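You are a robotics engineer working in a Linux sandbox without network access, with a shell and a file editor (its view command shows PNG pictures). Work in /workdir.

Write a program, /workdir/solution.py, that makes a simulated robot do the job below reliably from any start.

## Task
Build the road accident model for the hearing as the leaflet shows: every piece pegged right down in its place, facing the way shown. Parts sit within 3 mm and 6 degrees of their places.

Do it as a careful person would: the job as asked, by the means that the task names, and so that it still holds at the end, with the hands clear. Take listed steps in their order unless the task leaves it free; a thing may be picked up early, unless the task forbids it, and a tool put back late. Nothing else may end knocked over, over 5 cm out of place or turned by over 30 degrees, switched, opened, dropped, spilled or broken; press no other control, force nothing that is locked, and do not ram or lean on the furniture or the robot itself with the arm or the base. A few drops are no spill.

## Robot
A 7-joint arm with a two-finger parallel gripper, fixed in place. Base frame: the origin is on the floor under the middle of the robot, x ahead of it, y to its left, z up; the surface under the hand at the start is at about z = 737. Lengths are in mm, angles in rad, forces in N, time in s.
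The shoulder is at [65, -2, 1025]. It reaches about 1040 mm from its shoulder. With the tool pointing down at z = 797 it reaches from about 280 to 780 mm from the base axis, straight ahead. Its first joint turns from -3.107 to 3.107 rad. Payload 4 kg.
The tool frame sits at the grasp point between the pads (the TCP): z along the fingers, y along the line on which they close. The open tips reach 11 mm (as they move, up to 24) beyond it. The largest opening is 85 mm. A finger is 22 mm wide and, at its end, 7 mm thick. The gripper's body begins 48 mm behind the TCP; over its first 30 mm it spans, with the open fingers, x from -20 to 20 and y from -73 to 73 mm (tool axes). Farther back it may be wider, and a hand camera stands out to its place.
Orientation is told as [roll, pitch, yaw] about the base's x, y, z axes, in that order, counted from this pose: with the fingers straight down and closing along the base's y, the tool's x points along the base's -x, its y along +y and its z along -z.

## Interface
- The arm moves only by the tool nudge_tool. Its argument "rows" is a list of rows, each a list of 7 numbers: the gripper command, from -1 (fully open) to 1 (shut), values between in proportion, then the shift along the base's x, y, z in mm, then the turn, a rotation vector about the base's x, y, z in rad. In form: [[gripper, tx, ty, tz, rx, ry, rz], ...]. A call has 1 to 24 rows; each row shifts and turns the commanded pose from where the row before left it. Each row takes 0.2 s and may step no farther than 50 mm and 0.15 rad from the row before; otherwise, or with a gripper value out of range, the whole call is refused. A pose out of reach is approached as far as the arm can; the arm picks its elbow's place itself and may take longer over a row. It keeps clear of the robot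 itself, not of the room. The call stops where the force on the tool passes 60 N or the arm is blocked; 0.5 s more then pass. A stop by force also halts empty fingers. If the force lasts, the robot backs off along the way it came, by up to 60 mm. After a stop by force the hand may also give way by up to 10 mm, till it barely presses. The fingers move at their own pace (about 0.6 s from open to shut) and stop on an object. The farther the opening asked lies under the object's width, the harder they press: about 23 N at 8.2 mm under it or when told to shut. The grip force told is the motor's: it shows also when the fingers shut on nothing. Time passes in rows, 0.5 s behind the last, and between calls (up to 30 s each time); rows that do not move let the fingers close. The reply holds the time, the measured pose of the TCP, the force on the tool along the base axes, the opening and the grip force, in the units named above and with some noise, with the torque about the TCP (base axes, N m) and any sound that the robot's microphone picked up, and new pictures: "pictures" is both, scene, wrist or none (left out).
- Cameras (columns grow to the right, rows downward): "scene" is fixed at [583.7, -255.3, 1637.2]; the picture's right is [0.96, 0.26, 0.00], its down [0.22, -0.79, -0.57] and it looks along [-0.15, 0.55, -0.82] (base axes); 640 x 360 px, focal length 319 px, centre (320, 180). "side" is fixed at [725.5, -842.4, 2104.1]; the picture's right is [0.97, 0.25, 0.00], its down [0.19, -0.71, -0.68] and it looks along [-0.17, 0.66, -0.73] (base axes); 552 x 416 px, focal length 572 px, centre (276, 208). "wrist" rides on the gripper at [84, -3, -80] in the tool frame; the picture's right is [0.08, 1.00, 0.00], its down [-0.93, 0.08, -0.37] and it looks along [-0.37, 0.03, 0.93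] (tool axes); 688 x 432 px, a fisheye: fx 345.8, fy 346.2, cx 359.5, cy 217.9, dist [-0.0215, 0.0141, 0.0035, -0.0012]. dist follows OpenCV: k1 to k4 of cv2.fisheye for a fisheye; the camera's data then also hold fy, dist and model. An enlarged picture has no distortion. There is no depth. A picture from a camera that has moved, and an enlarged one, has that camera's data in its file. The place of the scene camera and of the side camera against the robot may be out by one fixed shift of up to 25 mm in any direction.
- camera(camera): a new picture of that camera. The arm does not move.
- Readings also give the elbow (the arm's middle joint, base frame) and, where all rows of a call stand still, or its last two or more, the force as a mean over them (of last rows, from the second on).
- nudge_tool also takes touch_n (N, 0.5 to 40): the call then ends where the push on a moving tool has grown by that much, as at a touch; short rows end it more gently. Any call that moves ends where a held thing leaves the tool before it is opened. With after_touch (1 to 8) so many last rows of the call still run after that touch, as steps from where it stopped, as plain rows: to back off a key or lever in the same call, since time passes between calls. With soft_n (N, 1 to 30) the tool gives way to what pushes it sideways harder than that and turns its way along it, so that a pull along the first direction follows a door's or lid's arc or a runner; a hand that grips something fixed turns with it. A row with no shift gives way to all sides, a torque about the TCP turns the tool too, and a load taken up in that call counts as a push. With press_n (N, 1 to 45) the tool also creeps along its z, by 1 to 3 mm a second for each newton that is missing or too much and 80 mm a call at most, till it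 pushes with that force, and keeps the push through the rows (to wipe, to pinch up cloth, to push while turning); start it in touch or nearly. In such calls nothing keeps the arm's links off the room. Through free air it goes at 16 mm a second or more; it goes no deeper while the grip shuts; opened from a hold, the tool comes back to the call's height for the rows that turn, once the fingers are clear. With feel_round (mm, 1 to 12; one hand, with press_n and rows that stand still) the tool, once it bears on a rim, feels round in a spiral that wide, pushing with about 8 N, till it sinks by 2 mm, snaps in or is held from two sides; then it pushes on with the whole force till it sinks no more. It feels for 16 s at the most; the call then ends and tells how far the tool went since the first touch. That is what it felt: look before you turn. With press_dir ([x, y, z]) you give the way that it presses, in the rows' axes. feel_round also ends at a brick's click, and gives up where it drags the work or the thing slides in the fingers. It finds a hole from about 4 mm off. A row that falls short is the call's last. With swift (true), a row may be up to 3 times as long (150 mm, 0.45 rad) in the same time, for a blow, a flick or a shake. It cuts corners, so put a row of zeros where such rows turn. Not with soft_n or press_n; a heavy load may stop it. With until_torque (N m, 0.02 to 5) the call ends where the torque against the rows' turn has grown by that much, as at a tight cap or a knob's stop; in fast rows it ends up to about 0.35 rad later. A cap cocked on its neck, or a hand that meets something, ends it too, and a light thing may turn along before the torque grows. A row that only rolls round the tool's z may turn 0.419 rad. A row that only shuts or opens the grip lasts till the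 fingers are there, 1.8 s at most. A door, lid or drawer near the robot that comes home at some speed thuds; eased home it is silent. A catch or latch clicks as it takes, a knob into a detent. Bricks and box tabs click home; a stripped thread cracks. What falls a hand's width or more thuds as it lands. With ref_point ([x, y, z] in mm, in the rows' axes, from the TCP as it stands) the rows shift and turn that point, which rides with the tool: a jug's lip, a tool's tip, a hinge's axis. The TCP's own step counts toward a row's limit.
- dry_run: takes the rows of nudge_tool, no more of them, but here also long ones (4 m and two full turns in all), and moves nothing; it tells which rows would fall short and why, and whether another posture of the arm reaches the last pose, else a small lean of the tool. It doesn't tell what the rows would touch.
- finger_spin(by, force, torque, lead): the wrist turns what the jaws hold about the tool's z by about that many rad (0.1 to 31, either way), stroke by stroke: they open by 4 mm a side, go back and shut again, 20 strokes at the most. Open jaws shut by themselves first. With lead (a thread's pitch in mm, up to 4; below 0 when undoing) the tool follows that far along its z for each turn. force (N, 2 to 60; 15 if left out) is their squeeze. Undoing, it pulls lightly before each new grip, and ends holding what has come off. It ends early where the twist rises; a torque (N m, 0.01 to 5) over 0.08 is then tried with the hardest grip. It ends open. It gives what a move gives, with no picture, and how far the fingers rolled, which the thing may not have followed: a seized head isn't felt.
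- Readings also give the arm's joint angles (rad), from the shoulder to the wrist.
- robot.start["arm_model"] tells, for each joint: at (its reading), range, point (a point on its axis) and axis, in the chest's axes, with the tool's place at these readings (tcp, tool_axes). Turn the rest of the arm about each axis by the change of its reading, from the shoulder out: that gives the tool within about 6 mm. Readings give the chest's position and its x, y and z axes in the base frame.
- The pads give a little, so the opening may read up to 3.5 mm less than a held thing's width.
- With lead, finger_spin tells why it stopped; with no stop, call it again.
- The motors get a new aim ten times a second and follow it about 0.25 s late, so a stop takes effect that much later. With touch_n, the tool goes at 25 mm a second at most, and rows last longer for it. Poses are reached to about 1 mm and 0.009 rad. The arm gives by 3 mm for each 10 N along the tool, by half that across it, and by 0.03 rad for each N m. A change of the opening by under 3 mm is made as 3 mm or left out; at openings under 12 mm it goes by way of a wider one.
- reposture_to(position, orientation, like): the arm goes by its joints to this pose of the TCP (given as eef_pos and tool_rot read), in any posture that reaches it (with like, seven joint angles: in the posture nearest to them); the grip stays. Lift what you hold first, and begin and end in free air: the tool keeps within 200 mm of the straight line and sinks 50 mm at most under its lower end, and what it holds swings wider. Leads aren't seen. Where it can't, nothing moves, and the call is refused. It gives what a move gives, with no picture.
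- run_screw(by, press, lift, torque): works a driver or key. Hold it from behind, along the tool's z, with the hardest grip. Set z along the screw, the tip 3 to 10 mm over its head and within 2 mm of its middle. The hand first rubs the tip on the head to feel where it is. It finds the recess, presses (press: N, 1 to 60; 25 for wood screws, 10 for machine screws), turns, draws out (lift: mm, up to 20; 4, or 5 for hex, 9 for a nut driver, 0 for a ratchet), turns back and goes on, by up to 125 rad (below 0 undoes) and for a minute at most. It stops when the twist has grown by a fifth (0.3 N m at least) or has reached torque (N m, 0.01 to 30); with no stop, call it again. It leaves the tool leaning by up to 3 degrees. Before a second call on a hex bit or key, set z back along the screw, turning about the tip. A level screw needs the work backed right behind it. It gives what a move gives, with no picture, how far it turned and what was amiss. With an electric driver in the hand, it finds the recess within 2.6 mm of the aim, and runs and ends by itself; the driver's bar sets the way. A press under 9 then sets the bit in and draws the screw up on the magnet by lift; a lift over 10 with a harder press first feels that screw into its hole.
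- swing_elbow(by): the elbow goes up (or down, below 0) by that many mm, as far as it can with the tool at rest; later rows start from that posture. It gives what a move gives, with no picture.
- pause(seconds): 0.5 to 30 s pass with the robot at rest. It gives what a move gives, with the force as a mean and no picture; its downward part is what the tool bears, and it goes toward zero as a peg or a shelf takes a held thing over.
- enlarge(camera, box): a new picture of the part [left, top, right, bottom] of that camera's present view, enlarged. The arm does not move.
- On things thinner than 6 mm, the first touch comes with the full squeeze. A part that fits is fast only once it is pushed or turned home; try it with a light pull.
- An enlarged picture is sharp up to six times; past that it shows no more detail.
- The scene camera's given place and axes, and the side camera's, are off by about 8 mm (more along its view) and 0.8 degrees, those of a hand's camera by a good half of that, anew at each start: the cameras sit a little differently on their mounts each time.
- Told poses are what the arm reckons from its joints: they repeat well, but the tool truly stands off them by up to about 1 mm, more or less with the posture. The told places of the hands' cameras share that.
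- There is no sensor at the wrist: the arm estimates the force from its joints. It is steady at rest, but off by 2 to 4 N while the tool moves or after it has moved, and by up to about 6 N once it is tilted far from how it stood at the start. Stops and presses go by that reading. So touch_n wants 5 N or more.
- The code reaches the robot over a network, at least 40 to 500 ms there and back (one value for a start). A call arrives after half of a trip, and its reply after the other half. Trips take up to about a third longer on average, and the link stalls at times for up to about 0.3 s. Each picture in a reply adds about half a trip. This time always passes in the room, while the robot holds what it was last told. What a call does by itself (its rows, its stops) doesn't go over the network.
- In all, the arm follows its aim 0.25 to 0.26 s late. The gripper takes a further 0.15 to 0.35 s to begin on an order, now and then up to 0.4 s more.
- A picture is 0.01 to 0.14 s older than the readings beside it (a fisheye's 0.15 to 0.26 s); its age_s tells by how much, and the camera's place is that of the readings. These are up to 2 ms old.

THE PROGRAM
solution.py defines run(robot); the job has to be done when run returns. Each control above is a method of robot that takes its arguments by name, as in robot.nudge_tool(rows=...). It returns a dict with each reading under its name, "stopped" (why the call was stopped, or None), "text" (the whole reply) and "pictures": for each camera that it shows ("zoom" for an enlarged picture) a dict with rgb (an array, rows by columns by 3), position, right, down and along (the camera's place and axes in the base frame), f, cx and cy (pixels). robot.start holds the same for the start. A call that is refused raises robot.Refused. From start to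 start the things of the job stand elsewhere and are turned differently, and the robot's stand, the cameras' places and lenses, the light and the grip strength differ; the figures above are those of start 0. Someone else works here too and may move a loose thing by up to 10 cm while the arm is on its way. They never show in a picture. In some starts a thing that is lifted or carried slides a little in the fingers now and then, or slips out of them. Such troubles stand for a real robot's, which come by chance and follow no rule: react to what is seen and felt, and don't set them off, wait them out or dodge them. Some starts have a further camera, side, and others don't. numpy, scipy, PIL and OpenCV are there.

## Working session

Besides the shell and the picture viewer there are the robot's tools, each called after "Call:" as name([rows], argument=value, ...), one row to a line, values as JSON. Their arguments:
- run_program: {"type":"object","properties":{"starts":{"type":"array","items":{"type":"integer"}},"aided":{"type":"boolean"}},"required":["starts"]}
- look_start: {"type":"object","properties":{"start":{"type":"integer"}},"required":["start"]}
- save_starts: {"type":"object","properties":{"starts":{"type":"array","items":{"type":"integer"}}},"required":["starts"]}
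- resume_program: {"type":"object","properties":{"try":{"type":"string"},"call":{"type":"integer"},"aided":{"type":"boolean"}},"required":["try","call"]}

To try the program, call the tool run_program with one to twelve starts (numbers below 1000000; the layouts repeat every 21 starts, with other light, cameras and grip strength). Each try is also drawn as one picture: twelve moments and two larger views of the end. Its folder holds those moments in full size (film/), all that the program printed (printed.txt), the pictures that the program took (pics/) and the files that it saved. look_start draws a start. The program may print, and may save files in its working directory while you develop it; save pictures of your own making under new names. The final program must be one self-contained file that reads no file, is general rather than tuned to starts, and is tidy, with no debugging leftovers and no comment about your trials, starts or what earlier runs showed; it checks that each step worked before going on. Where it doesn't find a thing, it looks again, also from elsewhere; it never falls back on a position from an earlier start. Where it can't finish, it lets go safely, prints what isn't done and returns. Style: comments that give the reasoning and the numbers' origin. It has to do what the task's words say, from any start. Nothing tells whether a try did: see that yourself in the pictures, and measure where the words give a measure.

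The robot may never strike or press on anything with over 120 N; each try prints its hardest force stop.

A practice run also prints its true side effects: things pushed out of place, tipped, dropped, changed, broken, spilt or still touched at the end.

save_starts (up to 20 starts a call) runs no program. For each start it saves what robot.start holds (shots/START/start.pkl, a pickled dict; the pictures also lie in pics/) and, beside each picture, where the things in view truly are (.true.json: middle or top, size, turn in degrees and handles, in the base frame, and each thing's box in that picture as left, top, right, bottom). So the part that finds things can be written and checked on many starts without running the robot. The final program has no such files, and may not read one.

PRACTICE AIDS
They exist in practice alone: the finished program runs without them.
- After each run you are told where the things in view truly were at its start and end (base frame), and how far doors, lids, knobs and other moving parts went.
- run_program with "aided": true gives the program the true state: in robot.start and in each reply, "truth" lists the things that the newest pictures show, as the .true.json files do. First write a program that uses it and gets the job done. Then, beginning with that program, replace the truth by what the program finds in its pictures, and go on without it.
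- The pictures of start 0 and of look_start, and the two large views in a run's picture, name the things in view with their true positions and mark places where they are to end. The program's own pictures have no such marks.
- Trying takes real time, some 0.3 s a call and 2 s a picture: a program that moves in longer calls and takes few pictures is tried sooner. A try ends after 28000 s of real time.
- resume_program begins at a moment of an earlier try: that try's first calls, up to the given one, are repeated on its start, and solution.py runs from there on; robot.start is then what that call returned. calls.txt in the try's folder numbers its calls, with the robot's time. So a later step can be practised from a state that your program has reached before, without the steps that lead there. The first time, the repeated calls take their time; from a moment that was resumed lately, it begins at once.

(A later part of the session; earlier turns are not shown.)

```bash
cd /workdir && cat src/60_see.py
```

```text
# ---------------------------------------------------------------- recognising things

# The usual colours of the kit's paints, measured with the road as mid grey.
PAINTS = {name: tones_of(shade_of(rgb)) for name, rgb in {
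    "bark": (46, 30, 17), "bench": (88, 66, 44), "black": (50, 44, 40), "blue": (61, 82, 132),
    "brick": (95, 59, 43), "cream": (135, 122, 95), "glass": (40, 42, 44), "green": (49, 85, 42),
    "hedge": (51, 70, 46), "kerb": (179, 177, 169), "lawn": (128, 146, 99), "leaf": (58, 83, 47),
    "plank": (142, 119, 75), "red": (160, 50, 50), "road": (123, 123, 123), "slate": (68, 68, 67),
    "steel": (74, 72, 69), "tile": (129, 73, 57), "white": (179, 177, 171), "wood": (123, 103, 70),
    "yellow": (184, 161, 54), "zinc": (132, 132, 130)}.items()}

# True poses reach a likeness of 0.6 to 0.95 and false ones seldom 0.4. A board reaches less, as things stand on it.
DOUBTFUL = 0.3
RECOGNISED = 0.5
CERTAIN = 0.7
BOARD_RECOGNISED = 0.38

# How far a fit may depart from its first pose: three shifts and three turns.
STANDING = np.array([10, 10, 0.4, 0.002, 0.002, 0.3])
NUDGED = np.array([3, 3, 1, 0.001, 0.001, 0.01])
ANY_LEVEL = np.array([40, 40, 20, 0.01, 0.01, 0.3])
FREE = np.array([10, 10, 10, 0.3, 0.3, 0.3])
# Between the pads a piece can slide along the tool's x and z and turn about its y, and hardly else.
SLIDING = np.array([5, 0.5, 5, 0.005, 0.005, 0.01])
PIVOTING = np.array([5, 0.5, 5, 0.01, 0.3, 0.015])


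class Thing:
    """A shape with its pose in the room."""

    def __init__(self, shape, pose=None):
        self.shape, self.pose = shape, pose

    @property
    def middle(self):
        return carry(self.pose, self.shape.middle)

    def surroundings(self, margin):
        return carry(self.pose, self.shape.box + margin * np.sign(self.shape.box - self.shape.middle))


class Sight:
    """A picture together with the known things that may hide what is looked for."""

    def __init__(self, view, others=()):
        self.view = view
        self.covers = list(others)
        if view.tool is not None:
            self.covers.append(Thing(gripper_shape(round(np.clip(view.opening, 0, FULL_OPENING))), view.tool))

    def blind(self):
        """The pixels on those things, and a frame that stands for all outside the picture."""
        view = self.view
        mask = np.ones(view.rgb.shape[:2], np.uint8)
        mask[1:-1, 1:-1] = 0
        for thing in self.covers:
            for part in thing.shape.parts:
                local = carry(inv(view.pose) @ thing.pose, part.points)
                if local[:, 2].min() > 5:
                    cv2.fillConvexPoly(mask, cv2.convexHull(np.int32(view.lens(local).round())), 1)
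        return cv2.dilate(mask, np.ones((7, 7))) > 0

    def indices(self, pixels):
        columns, rows = np.moveaxis(np.clip(pixels + 0.5, 0, self.view.size - 1).astype(np.int32), -1, 0)
        return rows, columns

    def find_edges(self, shape, marks, pose, reach):
        """Looks across each mark for the picture's edge, preferring one within `reach` mm.

        Gives each edge's offset in mm, how that changes with a nudge of the pose, and how much it counts."""
        view = self.view
        pixels = view.project(carry(pose, shape.marks[marks]))
        along = unit(view.project(carry(pose, shape.marks[marks] + 0.5 * shape.tangents[marks])) - pixels)
        across = along[:, ::-1] * [1, -1]
        scale = np.median(view.focal[0] / norm(carry(pose, shape.marks[marks]) - view.eye, axis=1))
        reach = max(reach * scale, 1.0)
        step = max(0.5, reach / 15)
        offsets = np.arange(-3 * reach - 1, 3 * reach + 1, step)
        profiles = sum(view.sample((pixels + side * along)[:, None] + across[:, None] * offsets[:, None], view.shade)
                       for side in (-1.5, 0, 1.5)) / 3
        slope = norm(np.gradient(profiles, step, axis=1), axis=2)
        before, here, after = slope[:, :-2], slope[:, 1:-1], slope[:, 2:]
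        # An edge counts half at a slope of 4 % a pixel; grain and soft shadows stay well under that.
        merit = (here > before) * (here >= after) * here / (here + 0.04) * np.exp(-0.5 * (offsets[1:-1] / reach) ** 2)
        best = np.arange(len(marks)), merit.argmax(1)
        peak = np.clip((after[best] - before[best]) / (2 * here[best] - before[best] - after[best] + 1e-9), -1, 1)
        moves = [view.project(carry(nudged(pose, 1e-4 * way), shape.marks[marks])) - pixels for way in np.eye(6)]
        return ((offsets[1:-1][best[1]] + peak * step / 2) / scale, np.sum(moves * across, -1).T / (1e-4 * scale),
                merit[best] ** 2 * shape.lengths[marks])

    def weigh(self, poses, aspects, slack):
        """For each pose: the length of outline that is met by edges and that is in view, then the same
        for the area in the right colour, and the whole length."""
        view = self.view
        points, lengths, areas, paints = aspects
        count = lengths.shape[1]
        local = carry_each(inv(view.pose) @ poses, points)
        pixels = view.lens(local)
        rows, columns = self.indices(pixels[:, count:])
        seen = ~self.blind[rows, columns]
        run = pixels[:, :count] - pixels[:, count:2 * count]
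        way = np.int32(np.round(np.arctan2(run[..., 1], run[..., 0]) * 8 / np.pi)) % 8
        gaps = view.edge_distances[way, rows[:, :count], columns[:, :count]]
        met = np.exp(-0.5 * (gaps / (0.8 + slack * view.focal[0] / np.maximum(local[:, :count, 2], 20))) ** 2)
        # Strong colours vary most with light and gloss; brightness varies with the side that is seen.
        spread = (0.06 + 0.14 * norm(paints[..., :2], axis=-1, keepdims=True)) * [1, 1, 0] + [0, 0, 0.35]
        unlike = np.sum(((view.tones[rows[:, count:], columns[:, count:]] - paints) / spread) ** 2, -1)
        edge, area = lengths * seen[:, :count], areas * seen[:, count:]
        return np.array([values.sum(1) for values in (edge * met, edge, area / (1 + (unlike / 7) ** 2), area, lengths)])


def fit(shape, pose, sights, freedom, reach=2.5, pivot=None):
    """Draws a pose onto the edges in the pictures, searching ever nearer.

    `freedom` counts in the axes of the pose `pivot`, by default the thing's own."""
    pivot = pose if pivot is None else pivot
    pivot_on_thing = inv(pose) @ pivot

    def departure(candidate):
        change = inv(pivot) @ candidate @ pivot_on_thing
        return np.r_[change[:3, 3], turn_of(change)] / freedom

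    for width in np.geomspace(reach, 0.3, 5):
        outlines = [shape.outline(carry(inv(pose), sight.view.eye)) for sight in sights]
        for _ in range(3):
            slopes = [np.array([departure(nudged(pose, 1e-5 * way)) - departure(pose) for way in np.eye(6)]).T / 1e-5]
            gaps = [-departure(pose)]
            for sight, marks in zip(sights, outlines):
                marks = marks[~sight.blind[sight.indices(sight.view.project(carry(pose, shape.marks[marks])))]]
                if len(marks):
                    offsets, moves, merits = sight.find_edges(shape, marks, pose, width)
                    # Errors are alike along an edge, so about 10 mm of it make one measurement.
                    weights = np.sqrt(merits / 10) / width
                    slopes.append(moves * weights[:, None])
                    gaps.append(offsets * weights)
            pose = nudged(pose, np.linalg.lstsq(np.vstack(slopes), np.concatenate(gaps), rcond=None)[0])
    return pose


def aspect(shape, eye, count):
    """How a shape looks from an eye, as `count` marks on its outline and as many patches on its faces.

    Gives the points (the marks moved along their edges, the marks, the patches),
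    each mark's length, and each patch's area and paint."""
    marks = shape.outline(eye)
    lengths = shape.lengths[marks] * norm(np.cross(shape.tangents[marks], unit(shape.marks[marks] - eye)), axis=1)
    marks = marks[np.searchsorted(np.cumsum(lengths), (np.arange(count) + 0.5) / count * lengths.sum())]
    # Rays are spread evenly (by the golden ratio) over the shape's extent across the line of sight.
    axes = turn(swing(UP, unit(shape.middle - eye + 1e-3)))
    hull = (shape.hull - eye) @ axes
    extent = hull[:, :2] / hull[:, 2:]
    spread = (np.arange(8 * count)[:, None] + 0.5) * [1 / (8 * count), 0.618034] % 1
    rays = unit(on_level(extent.min(0) + np.ptp(extent, axis=0) * spread, 1)) @ axes.T
    ranges, parts = shape.hit(eye, rays)
    hits = np.nonzero(np.isfinite(ranges))[0]
    area = np.prod(np.ptp(extent, axis=0) * hull[:, 2].mean()) * len(hits) / len(rays)
    hits = hits[np.arange(count) * len(hits) // count]
    points = np.vstack([shape.marks[marks] + shape.tangents[marks], shape.marks[marks],
                        eye + rays[hits] * ranges[hits, None]])
    return [np.float32(values) for values in (points, np.full(count, lengths.sum() / count), np.full(count, area / count),
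                                              [PAINTS[shape.colours[part]] for part in parts[hits]])]


def total(sums, doubt=0.4):
    """The share of the outline met times the share of colour matched.

    What is hidden counts, with the weight `doubt`, as no better than chance (0.15)."""
    met, length, matched, area, whole = sums
    seen = length / whole
    trust = seen / (seen + doubt * (1 - seen))
    return trust * met / (length + 1e-6) * matched / (area + 1e-6) + (1 - trust) * 0.15


def likeness(shape, pose, sights, doubt=0.4, count=250):
    """How well the pictures show the shape in this pose, from 0 to 1."""
    sums = 0
    for sight in sights:
        seen = aspect(shape, carry(inv(pose), sight.view.eye), count)
        sums = sums + sight.weigh(pose[None], [values[None] for values in seen], 0.5)
    return float(total(sums, doubt)[0])


def rough_likeness(shape, poses, sights, slack):
    """The same for many poses at once, with edges counted within `slack` mm.

    Directions of view within about 10 degrees share one aspect, which is kept."""
    scores = []
    for batch in np.array_split(poses, len(poses) // 4000 + 1):
        sums = 0
        for sight in sights:
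            eyes = np.einsum("nij,ni->nj", batch[:, :3, :3], sight.view.eye - batch[:, :3, 3]) - shape.middle
            keys = np.c_[6 * unit(eyes), 2 * np.log(norm(eyes, axis=1))].round().astype(int)
            _, examples, which = np.unique(keys @ 32 ** np.arange(4), return_index=True, return_inverse=True)
            keys = [tuple(key) for key in keys[examples]]
            for key in set(keys) - set(shape.aspects):
                shape.aspects[key] = aspect(shape, shape.middle + unit(np.array(key[:3])) * np.exp(key[3] / 2), 32)
            aspects = [np.array(values)[which] for values in zip(*map(shape.aspects.get, keys))]
            sums = sums + sight.weigh(batch, aspects, slack)
        scores.append(total(sums))
    return np.concatenate(scores)


def best_distinct(shape, poses, scores, count, apart):
    """The best poses, no two of which put the shape's box within `apart` mm of the same place."""
    poses = poses[np.argsort(-scores)[:5000]]
    boxes = carry_each(poses, shape.box)
    left, chosen = np.ones(len(poses), bool), []
    while left.any() and len(chosen) < count:
        chosen.append(left.argmax())
        left &= norm(boxes - boxes[chosen[-1]], axis=2).max(1) > apart
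    return poses[chosen]


def candidates(shape, seeds, sights, freedom, slack=3.0, breadth=24):
    """Likely poses near the seeds, which lie about 1.5 `slack` apart, as (likeness, pose), the best first.

    The best seeds climb by random steps that shrink; the best of those are fitted to the edges."""
    dice = np.random.default_rng(0)
    poses = best_distinct(shape, seeds, rough_likeness(shape, seeds, sights, slack), breadth, 3 * slack)
    for width in np.geomspace(slack, slack / 3, 6):
        spread = np.minimum(0.7 * width / np.repeat([1, 0.6 * shape.radius], 3), freedom / 3)
        steps = dice.normal(0, spread, (60, 6)) * (np.arange(60) > 0)[:, None]
        about_middle = [frame(turn(step[3:]), shape.middle + step[:3]) @ frame(None, -shape.middle) for step in steps]
        tries = poses[:, None] @ np.array(about_middle)
        scores = rough_likeness(shape, tries.reshape(-1, 4, 4), sights, width).reshape(len(poses), -1)
        poses = tries[np.arange(len(poses)), scores.argmax(1)]
    poses = [fit(shape, pose, sights, freedom, slack / 2)
             for pose in best_distinct(shape, poses, scores.max(1), breadth // 8, 2 * slack)]
    return sorted(((likeness(shape, pose, sights), pose) for pose in poses), key=first, reverse=True)


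def search(*arguments, **options):
    return candidates(*arguments, **options)[0]


def follow_in_hand(shape, held, sight, knocked):
    """A gripped piece's pose in the tool's axes, given the last one.

    One picture tells little about depth and pitch, so a change is believed only if it fits clearly better.
    Slides are common; a turn between the pads is looked for only after a knock or if nothing else fits."""
    tool, sights = sight.view.tool, [sight]
    pads, expected = tool @ frame(None, 12 * UP), tool @ held
    found = [(likeness(shape, expected, sights), expected)]
    for margin, freedom, pitches in ((0.02, SLIDING, [0]), (0.06, PIVOTING, range(-30, 31, 2))):
        seeds = np.array([pads @ frame(turn([0, pitch * DEG, 0]), (x, 0, z)) @ inv(pads) @ expected
                          for x in range(-14, 15, 2) for z in range(-12, 17, 2) for pitch in pitches])
        for start in (expected, *best_distinct(shape, seeds, rough_likeness(shape, seeds, sights, 1.2), 5, 3)):
            pose = fit(shape, start, sights, freedom, 1.5, pads)
            change = inv(pads) @ pose @ inv(expected) @ pads
            doubt = margin + 0.004 * norm(change[:3, 3]) + 0.5 * norm(turn_of(change))
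            found.append((likeness(shape, pose, sights) - doubt, pose))
        score, pose = max(found, key=first)
        if score > RECOGNISED and not knocked:
            break
    return inv(tool) @ pose if score > 0.3 else held


def spread_out(plane, half_size, step, yaws, rests=(np.eye(4),)):
    """Poses on a grid over a plane, in each of the rests at each of the turns."""
    turns = np.array([flat(0, 0, 0, yaw) @ rest for yaw in yaws for rest in rests])
    grid = np.stack(np.meshgrid(*[np.arange(-half, half + 0.1, step) for half in half_size]), -1).reshape(-1, 2)
    poses = np.tile(np.float32(turns), (len(grid), 1, 1, 1))
    poses[..., :2, 3] += grid[:, None]
    return np.float32(plane) @ poses.reshape(-1, 4, 4)
```

```bash
cd /workdir && cat src/70_work.py
```

```text
# ---------------------------------------------------------------- the workplace


class Piece(Thing):
    """A piece with its place on the board. Its pose is None while unknown; `near` is then where to look first."""

    def __init__(self, name, kind, place):
        super().__init__(kind.shape)
        self.name, self.kind, self.place = name, kind, place
        self.near = None
        self.placed = self.missing = False
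        self.rests_tried, self.bad_grasps, self.bad_releases = [], [], []

    def lose(self):
        if self.pose is not None:
            self.near, self.pose, self.placed = self.middle, None, False

    def sits_at(self, goal):
        """Pegs that are right down in their holes fix a piece far more closely than the task's 3 mm,
        so sideways it is enough to tell the right holes from others."""
        miss = inv(goal) @ self.pose
        turned_by = 0 if self.kind.round else abs(wrap(yaw_of(miss) - np.array(self.kind.twins))).min()
        down = abs(carry(miss, self.kind.pegs)[:, 2] + 1).max() < 3.5
        return down and norm(miss[:2, 3]) < 4 and turned_by < 4.5 * DEG and miss[2, 2] > np.cos(4.5 * DEG)


class Relief:
    """The height of whatever stands at each place on the table."""

    CELL = 2.0
    CELLS = 800

    def __init__(self, middle, floor, things):
        self.to_cells = (flat(self.CELLS / 2, self.CELLS / 2) @ np.diag([1 / self.CELL, 1 / self.CELL, 1, 1])
                         @ flat(*-middle[:2]))
        self.floor = floor
        self.maps = {0: np.full((self.CELLS, self.CELLS), floor, np.float32)}
        parts = [carry(self.to_cells @ thing.pose, part.points) for thing in things for part in thing.shape.parts]
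        for top, points in sorted(((points[:, 2].max(), points) for points in parts), key=first):
            cv2.fillConvexPoly(self.maps[0], cv2.convexHull(np.int32(points[:, :2])), float(top))

    def heights_over(self, poses, points, margin=0):
        """For each pose and point, how far it lies above everything within `margin` of it."""
        if margin not in self.maps:
            size = 2 * round(margin / self.CELL) + 1
            self.maps[margin] = cv2.dilate(self.maps[0], cv2.getStructuringElement(cv2.MORPH_ELLIPSE, (size, size)))
        x, y, z = np.float32(self.to_cells[:3] @ poses).transpose(1, 0, 2) @ np.float32(on_level(points, 1).T)
        return z - self.maps[margin].take(np.int32(y) * self.CELLS + np.int32(x), mode="clip")

    def clearance(self, poses, points, margin):
        return self.heights_over(poses, points, margin).min(1)


class Workplace:
    """What is known of the things on the table, and the ways to look for them."""

    def __init__(self, robot, arm, camera):
        self.robot, self.arm, self.camera = robot, arm, camera
        kit = make_kit()
        self.pieces = [Piece(name, kit[name], flat(x, y, 0, facing * DEG)) for name, x, y, facing in LEAFLET]
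        self.board = Thing(junction_shape())
        self.peg_board_shape = peg_board_shape()
        self.peg_boards = []
        self.level = TABLE_LEVEL + BOARD_THICKNESS

    def known(self, but=None):
        return [piece for piece in self.pieces if piece is not but and piece.pose is not None]

    def sights(self, views, of=None):
        """The pictures, with the pieces that may hide `of`: all, or if its place is known, those not behind it."""
        def in_front(piece, view):
            return of is None or of.pose is None or norm(piece.middle - view.eye) < norm(of.middle - view.eye) + 15

        return [Sight(view, [piece for piece in self.known(of) if in_front(piece, view)]) for view in views]

    def is_home(self, piece):
        return piece.pose is not None and piece.sits_at(self.board.pose @ piece.place)

    def relief(self, but):
        return Relief(self.board.middle, self.level - BOARD_THICKNESS, [self.board, *self.peg_boards, *self.known(but)])

    def move_board(self, pose):
        self.board.pose = pose
        for piece in self.pieces:
            if piece.placed:
                piece.pose = pose @ piece.place

    def round_about(self, point, bearings):
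        """Places on the table at these angles beside a point, as seen from the shoulder, at mid reach."""
        return [np.r_[carry(flat(*self.arm.shoulder, self.arm.bearing(point) + bearing), (640, 0, 0))[:2], self.level]
                for bearing in bearings]

    def overlook(self, shape, point, others):
        """Looks down on half a metre of table for a board; gives its pose or None."""
        plane = flat(*point[:2], self.level)
        roll = np.clip(self.arm.roll(self.arm.pose), -2.2, 2.2)
        views = self.camera.look_at(carry(plane, on_level(300 * circle(8))), 400, [roll], slant=0)
        if not views:
            return None
        seeds = spread_out(plane, (216, 216), 12, np.arange(0, 360, 6) * DEG)
        freedom = STANDING if self.camera.gain is not None else ANY_LEVEL
        score, pose = search(shape, seeds, [Sight(views[0], others)], freedom, slack=8)
        return pose if score > BOARD_RECOGNISED else None

    def hints_of_board(self):
        """Where to look for the junction board: where it was, where a fixed camera sees it, then all round."""
        if self.board.pose is not None:
            yield self.board.middle
        for name in sorted({"scene", "side"} & set(self.robot.start["pictures"])):
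            view = View(self.robot.camera(camera=name)["pictures"][name])
            seeds = spread_out(flat(400, 0, self.level), (450, 800), 25, np.arange(0, 360, 8) * DEG)
            score, pose = search(self.board.shape, seeds, [Sight(view)], ANY_LEVEL, slack=16, breadth=48)
            if score > BOARD_RECOGNISED:
                yield pose[:3, 3]
        yield from self.round_about(self.arm.pose[:3, 3], (0, -0.5, 0.5, -1, 1, -1.5, 1.5))

    def calibrate(self, board):
        """Finds the hand camera's mounting error, its colour balance and the level of the boards.

        Five well different views of the holes tell an error of the mount from one of the board."""
        sightings = []
        side = np.sign(self.arm.roll(self.arm.pose))
        for roll, slant, distance in ((2.2, 0, 380), (1.1, 0.5, 280), (0, 0.3, 330), (-1.1, 0.5, 280), (-2.2, 0.1, 300)):
            for view in self.camera.look_at(carry(board, 1.15 * HOLES), distance, [side * roll], slant):
                sightings.append(sight_holes(view, search(self.board.shape, board[None], [Sight(view)], FREE, 8, 8)[1]))
        if len(sightings) < 4 or min(len(numbers) for _, numbers, _ in sightings) < 6:
            return False
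        correction, board, misfit = solve_mount(sightings, board)
        if misfit > 0.4:  # about 0.15 mm when all is well
            return False
        self.camera.correction, self.level = correction, board[2, 3]
        self.camera.gain = white_balance([view for view, _, _ in sightings], board)
        self.move_board(board)
        return True

    def measure_board(self, views, wide=False):
        """Follows the board in these pictures; wide ones are also searched, in case it has been moved.

        The arm's own error of up to 1 mm changes with its posture; measuring from the posture
        in which a piece goes in takes it out."""
        shape, sights = self.board.shape, self.sights(views)
        last = flat(*self.board.pose[:2, 3], self.level, yaw_of(self.board.pose))
        # Most of the board lies outside a close picture, so only what is in view counts.
        judge = functools.partial(likeness, shape, sights=sights, doubt=0.02, count=1000)
        pose = fit(shape, last, sights, NUDGED)
        if wide and judge(pose) < 0.8:
            other = search(shape, spread_out(last, (130, 130), 7, np.arange(-45, 46, 3) * DEG), sights, STANDING, 5)[1]
            pose = other if judge(other) > judge(pose) + 0.1 else pose
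        found = judge(pose) > RECOGNISED
        if found:
            self.move_board(pose)
        return found

    def find_board(self):
        for hint in self.hints_of_board():
            pose = self.overlook(self.board.shape, hint, [])
            if pose is None:
                continue
            if self.camera.gain is None:
                if self.calibrate(pose):
                    return
            else:
                self.move_board(pose)
                if self.measure_board(self.camera.look_at(self.board.surroundings(10), 340)):
                    return
        raise Stuck("the junction board was not found")

    def survey(self):
        """Finds the boards, and the pieces that stand pegged on the peg boards."""
        waiting = [piece for piece in self.pieces if piece.pose is None or not piece.rests_tried]
        # Of two pieces that look the same, the one that has not been touched is the one still on a peg board.
        waiting.sort(key=lambda piece: len(piece.rests_tried))
        for piece in waiting:
            piece.lose()
        self.find_board()
        self.peg_boards, pictures = [], []
        for point in self.round_about(self.board.middle, (-0.6, 0.6, -0.9, 0.9, -0.3, 0.3, -1.3, 1.3)):
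            pose = self.overlook(self.peg_board_shape, point, [self.board, *self.peg_boards])
            if pose is not None:
                self.peg_boards.append(Thing(self.peg_board_shape, pose))
                pictures.append(self.camera.look_at(self.peg_boards[-1].surroundings(15) + 35 * UP, 310))
            if len(self.peg_boards) == 2:
                break
        for piece in waiting:
            # Pairs of holes run along a peg board's edges; a single peg turns freely.
            yaws = np.arange(0, 360 / len(piece.kind.twins), 90 if len(piece.kind.pegs) == 2 else 30) * DEG
            found = [search(piece.shape, spread_out(board.pose, PEG_BOARD_HALF - 15, 4.5, yaws),
                            self.sights(views), STANDING) for board, views in zip(self.peg_boards, pictures) if views]
            score, pose = max(found, key=first, default=(0, None))
            piece.pose = pose if score > RECOGNISED else None

    def confirm(self, piece, views):
        """Follows a piece that should lie where it is thought to; tells whether it does."""
        sights = self.sights(views, piece)
        pose = fit(piece.shape, piece.pose, sights, STANDING, pivot=flat(*piece.middle))
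        found = likeness(piece.shape, pose, sights) > RECOGNISED
        if found:
            piece.pose = pose
        return found

    def resting_poses(self, piece, point, half_width, step):
        """All ways to stand in holes, to lie on the ground or to lean over a step, round a point."""
        kind, relief, yaws = piece.kind, self.relief(piece), np.arange(0, 360, 15) * DEG
        body = piece.shape.marks[::len(piece.shape.marks) // 50]
        plane, found = flat(*point[:2]), []
        for rest in (np.eye(4), kind.lying(np.eye(3)), *kind.rests):
            poses = spread_out(plane, (half_width, half_width), step, yaws, [rest])
            # Each is lifted onto whatever lies under its centre of weight.
            flattened = np.diag(np.float32([1, 1, 0, 1])) @ poses
            poses[:, 2, 3] -= relief.clearance(flattened, [kind.weight_at], 0)
            found.append(poses)
            # On uneven ground it also leans, in the way that brings its centre of weight lowest.
            poses = poses[np.ptp(relief.heights_over(flattened, body), axis=1) > 5]
            leans = [frame(turn(angle * DEG * axis @ rest[:3, :3]), kind.weight_at) @ frame(None, -kind.weight_at)
                     for axis in on_level(circle(8)) for angle in (12, 24, 38)]
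            leaning = poses @ np.float32(leans)[:, None]
            gaps = np.array([relief.clearance(series, body, 0) for series in leaning])
            leaning[..., 2, 3] -= gaps
            found.append(leaning[gaps.argmax(0), np.arange(len(poses))])
        return np.vstack(found)

    def is_supported(self, piece, pose):
        """Whether a pose neither floats in the air nor cuts into a board or the table."""
        marks = piece.shape.marks
        ground = Relief(self.board.middle, self.level - BOARD_THICKNESS, [self.board, *self.peg_boards])
        sunk = ground.heights_over([pose], marks[marks[:, 2] > 0]) < -4
        return sunk.mean() < 0.08 and self.relief(piece).clearance([pose], marks, 4)[0] < 4

    def identify(self, piece, sights):
        """The likeness and the whole pose of a piece that lies within a few centimetres of where it is thought to."""
        shape, middle = piece.shape, piece.middle

        def best():
            return max([find for find in found if self.is_supported(piece, find[1])], key=first, default=(0, piece.pose))

        pose = fit(shape, piece.pose, sights, FREE)
        found = [(likeness(shape, pose, sights), pose)]
        found += candidates(shape, self.resting_poses(piece, middle, 28, 4), sights, FREE, 3, 48)
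        if best()[0] < CERTAIN:
            # It may lean on something, in any way: 3000 random turns lie about 10 degrees apart.
            turns = [frame(axes, UP * rise) @ frame(None, -shape.middle)
                     for axes in Rotation.random(3000, 0).as_matrix() for rise in range(-10, 26, 7)]
            found += candidates(shape, spread_out(flat(*middle), (14, 14), 7, [0], turns), sights, FREE, 4.5, 96)
        # A piece looks much the same when turned about its own upright.
        found += candidates(shape, spread_out(best()[1], (0, 0), 1, np.arange(0, 360, 15) * DEG), sights, FREE, 2, 32)
        return best()

    def examine(self, piece):
        """Measures a piece's whole pose from three sides; loses the piece if it is not about where it should be."""
        for _ in range(2):
            middle = piece.middle
            views = self.camera.look_at(piece.surroundings(35), 240)
            if views and self.board.shape.gap(carry(inv(self.board.pose), [middle]) * [1, 1, 0])[0] < 1:
                self.measure_board(views)
            score, piece.pose = self.identify(piece, self.sights(views, piece)) if views else (0, piece.pose)
            # Found off the pictures' middle, it may reach out of them, so they are taken again.
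            if score < DOUBTFUL or norm(piece.middle - middle) < 20:
                break
        if score < RECOGNISED:
            piece.lose()
            piece.near = middle

    def spot(self, piece, views, point):
        """Likely poses within 150 mm of a point, the best first.

        Searching tile by tile keeps a patch that is rich in edges from crowding out the others."""
        for view, board in itertools.product(views, [self.board, *self.peg_boards]):
            view.ignore_edges_of(board)
        sights, found = self.sights(views), []
        for tile in itertools.product((-117, -39, 39, 117), repeat=2):
            found += candidates(piece.shape, self.resting_poses(piece, point[:2] + tile, 36, 6), sights, FREE, 4, 23)
        return sorted(found, key=first, reverse=True)

    def hunt(self, piece, point):
        """Looks round a point for a piece lying in any way; tells whether it was found."""
        views = self.camera.look_at(on_level(point[:2] + 190 * circle(8), self.level), 340, slant=0.4)
        examined = []
        for score, pose in self.spot(piece, views, point) if views else []:
            middle = carry(pose, piece.shape.middle)
            if score > DOUBTFUL and len(examined) < 2 and all(norm(middle - other) > 30 for other in examined):
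                examined.append(middle)
                piece.pose = pose
                self.examine(piece)
                if piece.pose is not None:
                    return True
        return False

    def find(self, piece):
        """Looks for a lost piece: where it was last, on the peg boards, then all over the table."""
        start = self.board.middle if piece.near is None else piece.near
        if piece.near is not None and self.hunt(piece, start):
            return
        self.survey()
        places = [carry(self.board.pose, (x, y, 0)) for x in range(-500, 501, 250) for y in (-125, 125)]
        for point in sorted(places, key=lambda place: norm(place - start)):
            if piece.pose is not None or self.hunt(piece, point):
                return
        piece.near, piece.missing = start, True

    def find_all(self):
        """No move is planned while a piece that could be in the way is unaccounted for."""
        for piece in self.pieces:
            if piece.pose is None and not piece.missing:
                self.find(piece)

    def inspect(self):
        """Checks the whole model from three sides; a doubtful piece gets a closer look before it counts as wrong."""
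        views = self.camera.look_at(self.board.surroundings(20) + 30 * UP, 340)
        if not self.measure_board(views, wide=True):
            self.find_board()
            views = self.camera.look_at(self.board.surroundings(20) + 30 * UP, 340)
        for piece in [piece for piece in self.pieces if piece.placed]:
            facings = spread_out(piece.pose, (0, 0), 1, np.arange(4) * np.pi / 2)
            score, piece.pose = search(piece.shape, facings, self.sights(views, piece), STANDING, 2, 32)
            if score < RECOGNISED or not self.is_home(piece):
                piece.placed = False
                self.examine(piece)
                piece.placed = self.is_home(piece)
```

```bash
cd /workdir && cat src/80_plan.py
```

```text
# ---------------------------------------------------------------- planning

PLAY = 12.0  # how much wider than a piece the fingers open round it
TIGHT_PLAY = 5.0  # the same where room is short; a piece is found to about 1 mm
HOVER = 28.0  # height from which a piece is aimed: its pegs, and room for having slid in the fingers
STEEPEST = 72 * DEG  # the hand's greatest lean

# Where on the pads a piece is taken: across the finger, back from its tip, and the reluctance to do so.
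# A leaning hand reaches a thin piece that lies flat only with a corner of its pads.
PAD_SPOTS = [(0, 12, 0), (0, 6, 0.3), (0, 2, 1.2), (8, 3, 1.8), (-8, 3, 1.8), (9, 0, 3.5), (-9, 0, 3.5)]

# Arrays over the ways to hold a piece: the tool's pose in the piece's axes, the piece's width there, and a cost.
Grasps = collections.namedtuple("Grasps", "tools widths costs")
# A way to set a piece down: its pose when let go and when at rest, a cost, and whether its pegs go into holes.
Stop = collections.namedtuple("Stop", "release rest cost pegged")
# The hand's pose at the piece, the piece's pose in the shut hand, its width, the opening to come with, and a stop.
Pick = collections.namedtuple("Pick", "hand held width opening stop")


@functools.lru_cache(maxsize=None)
def hand_corners(width, play, eye):
    """The hand's outermost points, opened round a piece and shut on it; the finger tips then reach farther."""
    return np.vstack([gripper_shape(min(width + play, FULL_OPENING), eye).hull, gripper_shape(width).hull])


@functools.lru_cache(maxsize=None)
def hand_points(width, play, eye):
    """Those, and points all over the hand."""
    hand = gripper_shape(min(width + play, FULL_OPENING), eye)
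    boxes = [part.points for part in hand.parts if len(part.points) == 8]
    faces = [(a + b) / 2 for box in boxes for a, b in itertools.combinations(box, 2)]
    return np.vstack([hand_corners(width, play, eye), hand.marks, faces])


@functools.lru_cache(maxsize=None)
def grasps_of(kind, eye):
    """Each grip from every direction round its closing line, as far as the hand keeps off the piece."""
    rows = []
    foot = on_level(7 * circle(8), 4.5)
    for (closing, middle, width, reluctance), side in itertools.product(kind.grips, SIDES):
        hand, hand_only = gripper_shape(width + 2, eye), gripper_shape(width)
        ahead = ACROSS_X if closing[2] else -UP
        square = frame(np.c_[np.cross(side * closing, ahead), side * closing, ahead], middle)
        spots = PAD_SPOTS if width < 15 else PAD_SPOTS[:-2]
        for angle, (across, back, cost) in itertools.product(np.arange(0, 360, 6) * DEG, spots):
            tool = square @ frame(turn([0, angle, 0])) @ frame(None, (across, 0, back - tip_reach(width)))
            if hand.gap(carry(inv(tool), kind.shape.marks[::5])).min() > 0:
                # A piece is aimed by its foot, so the camera should see it from the side, and a post's foot too.
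                steep = np.clip((unit(carry(tool, eye) - middle)[2] - 0.8) / 0.06, 0, 2.5)
                hidden = kind.shape.hides(carry(tool, eye), foot) | hand_only.hides(eye, carry(inv(tool), foot))
                rows.append((tool, width, reluctance + cost + steep + 2 * hidden.mean() * (len(kind.pegs) == 1)))
    return Grasps(*map(np.array, zip(*rows)))


def tipped_from(kind, rest, axis):
    """Poses, 5 degrees apart, from a rest up to where the piece would tip over, and how far its weight has risen."""
    poses = [kind.lying(rest[:3, :3] @ turn(axis * angle * DEG)) for angle in range(0, 90, 5)]
    heights = carry_each(poses, [kind.weight_at])[:, 0, 2]
    return list(zip(poses, heights - heights[0]))[:np.cumprod(np.diff(heights) > 0).sum() + 1]


@functools.lru_cache(maxsize=None)
def releases_of(kind):
    """Ways to lay a piece down on the plane z = 0: in a firm rest or, if it is a block, tipped out of one.

    The last 10 degrees before it would tip over are kept in hand."""
    stops = []
    for rest, twin in itertools.product(kind.rests, kind.twins):
        rest = kind.lying(rest[:3, :3] @ turn(UP * twin))
        ways = np.eye(3)[:2 if kind.round else 3]  # a round piece may roll
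        tipped = [tipped_from(kind, rest, side * way) for way in ways for side in SIDES if abs(rest[2, :3] @ way) < 0.7]
        if min(map(len, tipped)) > 2:
            stops.append(Stop(rest, rest, 0, False))
            # Falling back from higher than the rest's lowest brink, it may well go on over that brink.
            brink = min(series[-1][1] for series in tipped)
            stops += [Stop(pose, rest, 3.5 * norm(turn_of(inv(rest) @ pose)) + min(rise / brink, 6), False)
                      for series in tipped for pose, rise in series[:-2][:8][:0:-2] if len(kind.pegs) == 2]
    if np.ptp(kind.shape.box[:, 0]) > FULL_OPENING:
        # A vehicle is too long to be gripped end to end, so from its roof it has to go head over heels.
        # Let go with one end on the ground, it drops onto its pegs and settles leaning or on its side.
        rest = kind.lying(np.eye(3))
        stops += [Stop(pose, rest, 7 + 0.3 * k, False)
                  for side in SIDES for k, (pose, _) in enumerate(tipped_from(kind, rest, side * ACROSS_Y)[7:-2])]
    return stops


class Planner:
    """Chooses how to take a piece and where to put it next, so that it gets to its place at the least cost.

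    Where no one grasp serves at both ends, the piece is set down on the way and taken anew."""

    REGRASP = 5.0  # the cost of that; leaning by 30 degrees or nearing a joint's stop costs about 1

    def __init__(self, workplace, piece):
        self.workplace, self.arm, self.piece = workplace, workplace.arm, piece
        self.boards = [workplace.board, *workplace.peg_boards]
        self.relief = workplace.relief(piece)
        self.eye = tuple(workplace.camera.mounts[0][:3, 3].round())
        self.grasps = grasps_of(piece.kind, self.eye)

    def open_costs(self, hands, widths, play, ground):
        """The cost of each of these poses of the hand, with its way in and a short lift, over bare ground."""
        lean = np.arccos(np.clip(-hands[:, 2, 2], -1, 1))
        costs = np.where(lean < STEEPEST, 0.8 * lean + 1.5 * lean ** 2, np.inf)
        for width in np.unique(widths):
            some = np.nonzero(np.isfinite(costs) & (widths == width))[0]
            lowest = np.min(hands[some, 2] @ on_level(hand_corners(width, play, self.eye), 1).T, 1)
            costs[some[lowest < ground + 2]] = np.inf
        some = np.isfinite(costs)
        poses = hands[some]
        costs[some] += self.arm.strain(np.array([poses, backed_off(poses), flat(0, 0, HOVER) @ poses])).max(0)
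        return costs

    def hand_costs(self, hands, widths, play=PLAY):
        """The same among the things on the table: 2 mm of room are needed and 8 mm are wished for."""
        costs = self.open_costs(hands, widths, play, self.relief.floor)
        for width in np.unique(widths):
            some = np.nonzero(np.isfinite(costs) & (widths == width))[0]
            points = hand_points(width, play, self.eye)
            for poses in (hands, backed_off(hands)):
                blocked = self.relief.clearance(poses[some], points, 2) < 2
                costs[some[blocked]], some = np.inf, some[~blocked]
            costs[some] += np.clip(1 - self.relief.clearance(hands[some], points, 8) / 4, 0, 1.5)
            costs[some] += np.clip(self.towards_leaflet(hands[some], points) / 15, 0, 6)
        return costs

    def towards_leaflet(self, hands, points):
        """How far the hand gets into the room where the leaflet may be: that stands 15 mm or more
        behind the junction board and leans back by 36 degrees."""
        local = inv(self.workplace.board.pose) @ hands
        beyond = np.array([0, 1, -np.tan(36 * DEG), -BOARD_HALF[1] - 15]) @ local
        return ((beyond[:, :3] @ points.T).max(1) + beyond[:, 3]) * (abs(local[:, 0, 3]) < BOARD_HALF[0] + 60)

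    def has_room(self, pose):
        body = self.piece.shape.marks[self.piece.shape.marks[:, 2] > 2]
        return self.relief.clearance([pose], body, 4)[0] > -1

    def spare_holes(self):
        places = [self.piece.place] + [flat(x, y, 0, facing * DEG) for x, y, facing in SPARE_PLACES]
        yaws = (0, np.pi)
        if len(self.piece.kind.pegs) == 1:
            places[1:] = [place @ flat(*PEG_PAIR[0]) for place in places[1:]]
            yaws = np.arange(0, 360, 30) * DEG
        poses = [self.workplace.board.pose @ place @ flat(0, 0, 0, yaw) for place in places for yaw in yaws]
        return [Stop(pose, pose, 0, True) for pose in poses if self.has_room(pose)]

    def free_spots(self):
        """The best level place on each board, the best first: far from the pieces, and about 520 mm from
        the shoulder, where the hand leans most freely."""
        found = []
        for board in self.boards:
            spots = spread_out(board.pose, board.shape.box[-1, :2] - 55, 10, [0])[:, :3, 3]
            gaps = [other.shape.gap(carry(inv(other.pose), spots + 20 * UP))
                    for other in self.workplace.known(self.piece)]
            room = np.min([np.full(len(spots), 110), *gaps], 0)
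            reach = norm((spots - self.arm.shoulder)[:, :2], axis=1)
            merit = room + 3 * np.minimum(room, 70) - 0.3 * abs(reach - 520) - 0.2 * norm(spots - board.middle, axis=1)
            if room[merit.argmax()] > 45:
                found.append((merit.max(), flat(*spots[merit.argmax(), :2], board.pose[2, 3])))
        return [spot for _, spot in sorted(found, key=first, reverse=True)]

    def lying_places(self, spot):
        """The ways to lay the piece down there; a way after which it has fallen otherwise than meant costs more."""
        stops = [stop._replace(cost=stop.cost + 3 + 4 * sum(stop.release[2, :3] @ up > np.cos(15 * DEG)
                                                            for up in self.piece.bad_releases))
                 for stop in releases_of(self.piece.kind)]
        planes = [spot @ flat(0, 0, 0, yaw * DEG) for yaw in range(0, 360, 45)]
        return [stop._replace(release=plane @ stop.release, rest=plane @ stop.rest) for plane in planes for stop in stops]

    def untried(self, stops):
        """Leaving out where the piece has been set down twice before keeps it from going round in circles."""
        return [stop for stop in stops if sum(alike(stop.rest, rest) for rest in self.piece.rests_tried) < 2]

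    def route(self, entry, stops, goals):
        """The cost of the cheapest way to one of the first `goals` stops, its first grasp's number and first stop.

        All stops are costed as if on bare ground; only those on the best way are checked among the things."""
        tools, widths, reluctance = self.grasps
        # A later grasp has to leave room for the piece being measured a little lower than planned.
        poses = [(stop.release, shifted(stop.rest, -UP)) for stop in stops]
        put, take = (np.array([self.open_costs(pose @ tools, widths, PLAY, self.workplace.level) for pose in series])
                     for series in zip(*poses))
        pause = np.array([stop.cost + self.REGRASP for stop in stops])
        checked = set()
        while True:
            # What is left to do from each stop, by up to four more grasps.
            left = np.where(np.arange(len(stops)) < goals, 0, np.inf)
            for _ in range(4):
                left = np.minimum(left, pause + np.min(take + (reluctance + np.min(put + left[:, None], 0)), 1))
            steps = []
            while not steps or steps[-1][1] >= goals:
                costs = (take[steps[-1][1]] + reluctance if steps else entry) + put + left[:, None]
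                steps.append((costs.min(), *np.unravel_index(costs.argmin(), costs.shape)))
            cost, stop, number = steps[0]
            fresh = {step[1] for step in steps} - checked
            if not fresh:
                return cost, number, stops[stop]
            for k in fresh:
                put[k], take[k] = (self.hand_costs(pose @ tools, widths) for pose in poses[k])
            checked |= fresh

    def onward(self, entry):
        """The number of the best grasp, given the cost of taking each, and the next stop with it."""
        homes = [self.workplace.board.pose @ self.piece.place @ flat(0, 0, 0, twin) for twin in self.piece.kind.twins]
        stops = [Stop(home, home, 0, True) for home in homes]
        cost, number, stop = self.route(entry, stops, len(homes))
        if cost > 2 * self.REGRASP:
            stops += self.untried(self.spare_holes())
            cost, number, stop = self.route(entry, stops, len(homes))
        for rank, spot in enumerate(self.free_spots()):
            if cost > 4 * self.REGRASP * (2 * rank + 1):
                lying = self.route(entry, stops + self.untried(self.lying_places(spot)), len(homes))
                cost, number, stop = min((cost, number, stop), lying, key=first)
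        return (number, stop) if cost < np.inf else (None, None)

    def plan_pick(self):
        """The best way to take the piece, or None.

        At the edge of its reach the hand may have to lean a little along the closing line;
        the piece then squares itself between the pads as it comes out."""
        grasps, pads = self.grasps, frame(None, 12 * UP)
        hands, plays, costs = [], [], []
        for skew in np.array([0, -4, 4, -7, 7, -10, 10, -14, 14, -19, 19]) * DEG:
            for play, cost in ((PLAY, 0), (TIGHT_PLAY, 2))[:2 if abs(skew) < 5 * DEG else 1]:
                hands.append(self.piece.pose @ grasps.tools @ pads @ frame(turn([skew, 0, 0])) @ inv(pads))
                plays.append(play)
                costs.append(self.hand_costs(hands[-1], grasps.widths, play) + cost + 25 * abs(skew))
        entry = np.min(costs, 0) + grasps.costs + sum(3 * alike(grasps.tools, tool) for tool in self.piece.bad_grasps)
        number, stop = self.onward(entry) if entry.min() < np.inf else (None, None)
        if stop is None:
            return None
        best, width = np.argmin(costs, 0)[number], grasps.widths[number]
        return Pick(hands[best][number], inv(grasps.tools[number]), width, width + plays[best], stop)

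    def slides(self):
        """Free straight slides that end where the piece can be gripped, as cost, direction and length."""
        piece, (tools, widths, reluctance) = self.piece, self.grasps
        outline = np.vstack([carry(board.pose, board.shape.box)[:, :2] for board in self.boards])
        table = ConvexHull(outline).equations  # between the boards there is surely table
        lengths = np.arange(0, 76, 5)
        for way in on_level(circle(36)):
            poses = np.array([shifted(piece.pose, way * length) for length in lengths])
            weight = carry_each(poses, [piece.kind.weight_at])[:, 0]
            buried = np.mean(self.relief.heights_over(poses, piece.shape.marks) < -3, 1)
            outside = (weight[:, :2] @ table[:, :2].T + table[:, 2]).max(1)
            free = np.cumprod((buried < buried[0] + 0.02) & (outside <= max(outside[0], -10))).sum()
            height = self.relief.clearance(poses, [piece.kind.weight_at], 0)
            falls = height > height[0] + 5
            for k in range(3, free, 3):
                cost = np.min(self.hand_costs(poses[k] @ tools, widths, 1.5 * PLAY) + reluctance)
                yield min(cost, 12 - 0.1 * lengths[k]) + 0.02 * lengths[k] + 3 * falls[k], way, lengths[k]

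    def plan_shove(self):
        """Where the fingers cannot get round a piece: the shut hand's poses before and after a push that frees it."""
        piece, points = self.piece, hand_points(0, 0, self.eye)
        own = Relief(piece.middle, self.relief.floor - 10, [piece])
        # Pushed low down, the piece slides rather than tips.
        aim = np.r_[carry(piece.pose, piece.kind.weight_at)[:2], carry(piece.pose, piece.shape.hull)[:, 2].min() + 4]
        leans = np.vstack([np.zeros(3), on_level(0.35 * circle(8)), on_level(0.7 * circle(8))])
        for _, way, length in sorted(self.slides(), key=first)[:40]:
            options = []
            for quarter, lean in itertools.product(range(4), leans):
                axes = tool_axes(np.arctan2(way[1], way[0]) + quarter * np.pi / 2, lean)
                hand = frame(axes, aim - np.r_[tip_reach(0) * axes[:2, 2], np.min(points @ axes[2])])
                line = np.array([shifted(hand, way * along) for along in np.arange(-110, 80, 2.5)])
                touch = np.argmax(own.clearance(line, points, 2) < 0)
                if touch > 1:
                    run = line[touch - 2:touch + int(length / 2.5) + 2]
                    options.append((self.hand_costs(run, np.zeros(len(run)), 0).max(), run[0], run[-1]))
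            cost, *ends = min(options, key=first, default=[np.inf])
            if cost < np.inf:
                return ends
        raise Stuck("the fingers cannot get at it")

    def travel_level(self, start, goal, held, width):
        """The TCP's level at which the hand and the piece pass 15 mm clear of everything."""
        points = np.vstack([hand_points(width, 0, self.eye), carry(held, self.piece.shape.marks[::3])])
        level = max(start[2, 3], goal[2, 3])
        while True:
            way = self.arm.way(self.arm.raised(start, level), self.arm.raised(goal, level), 12)
            if self.relief.clearance(way, points, 16).min() > 15:
                return level
            level += 5
```

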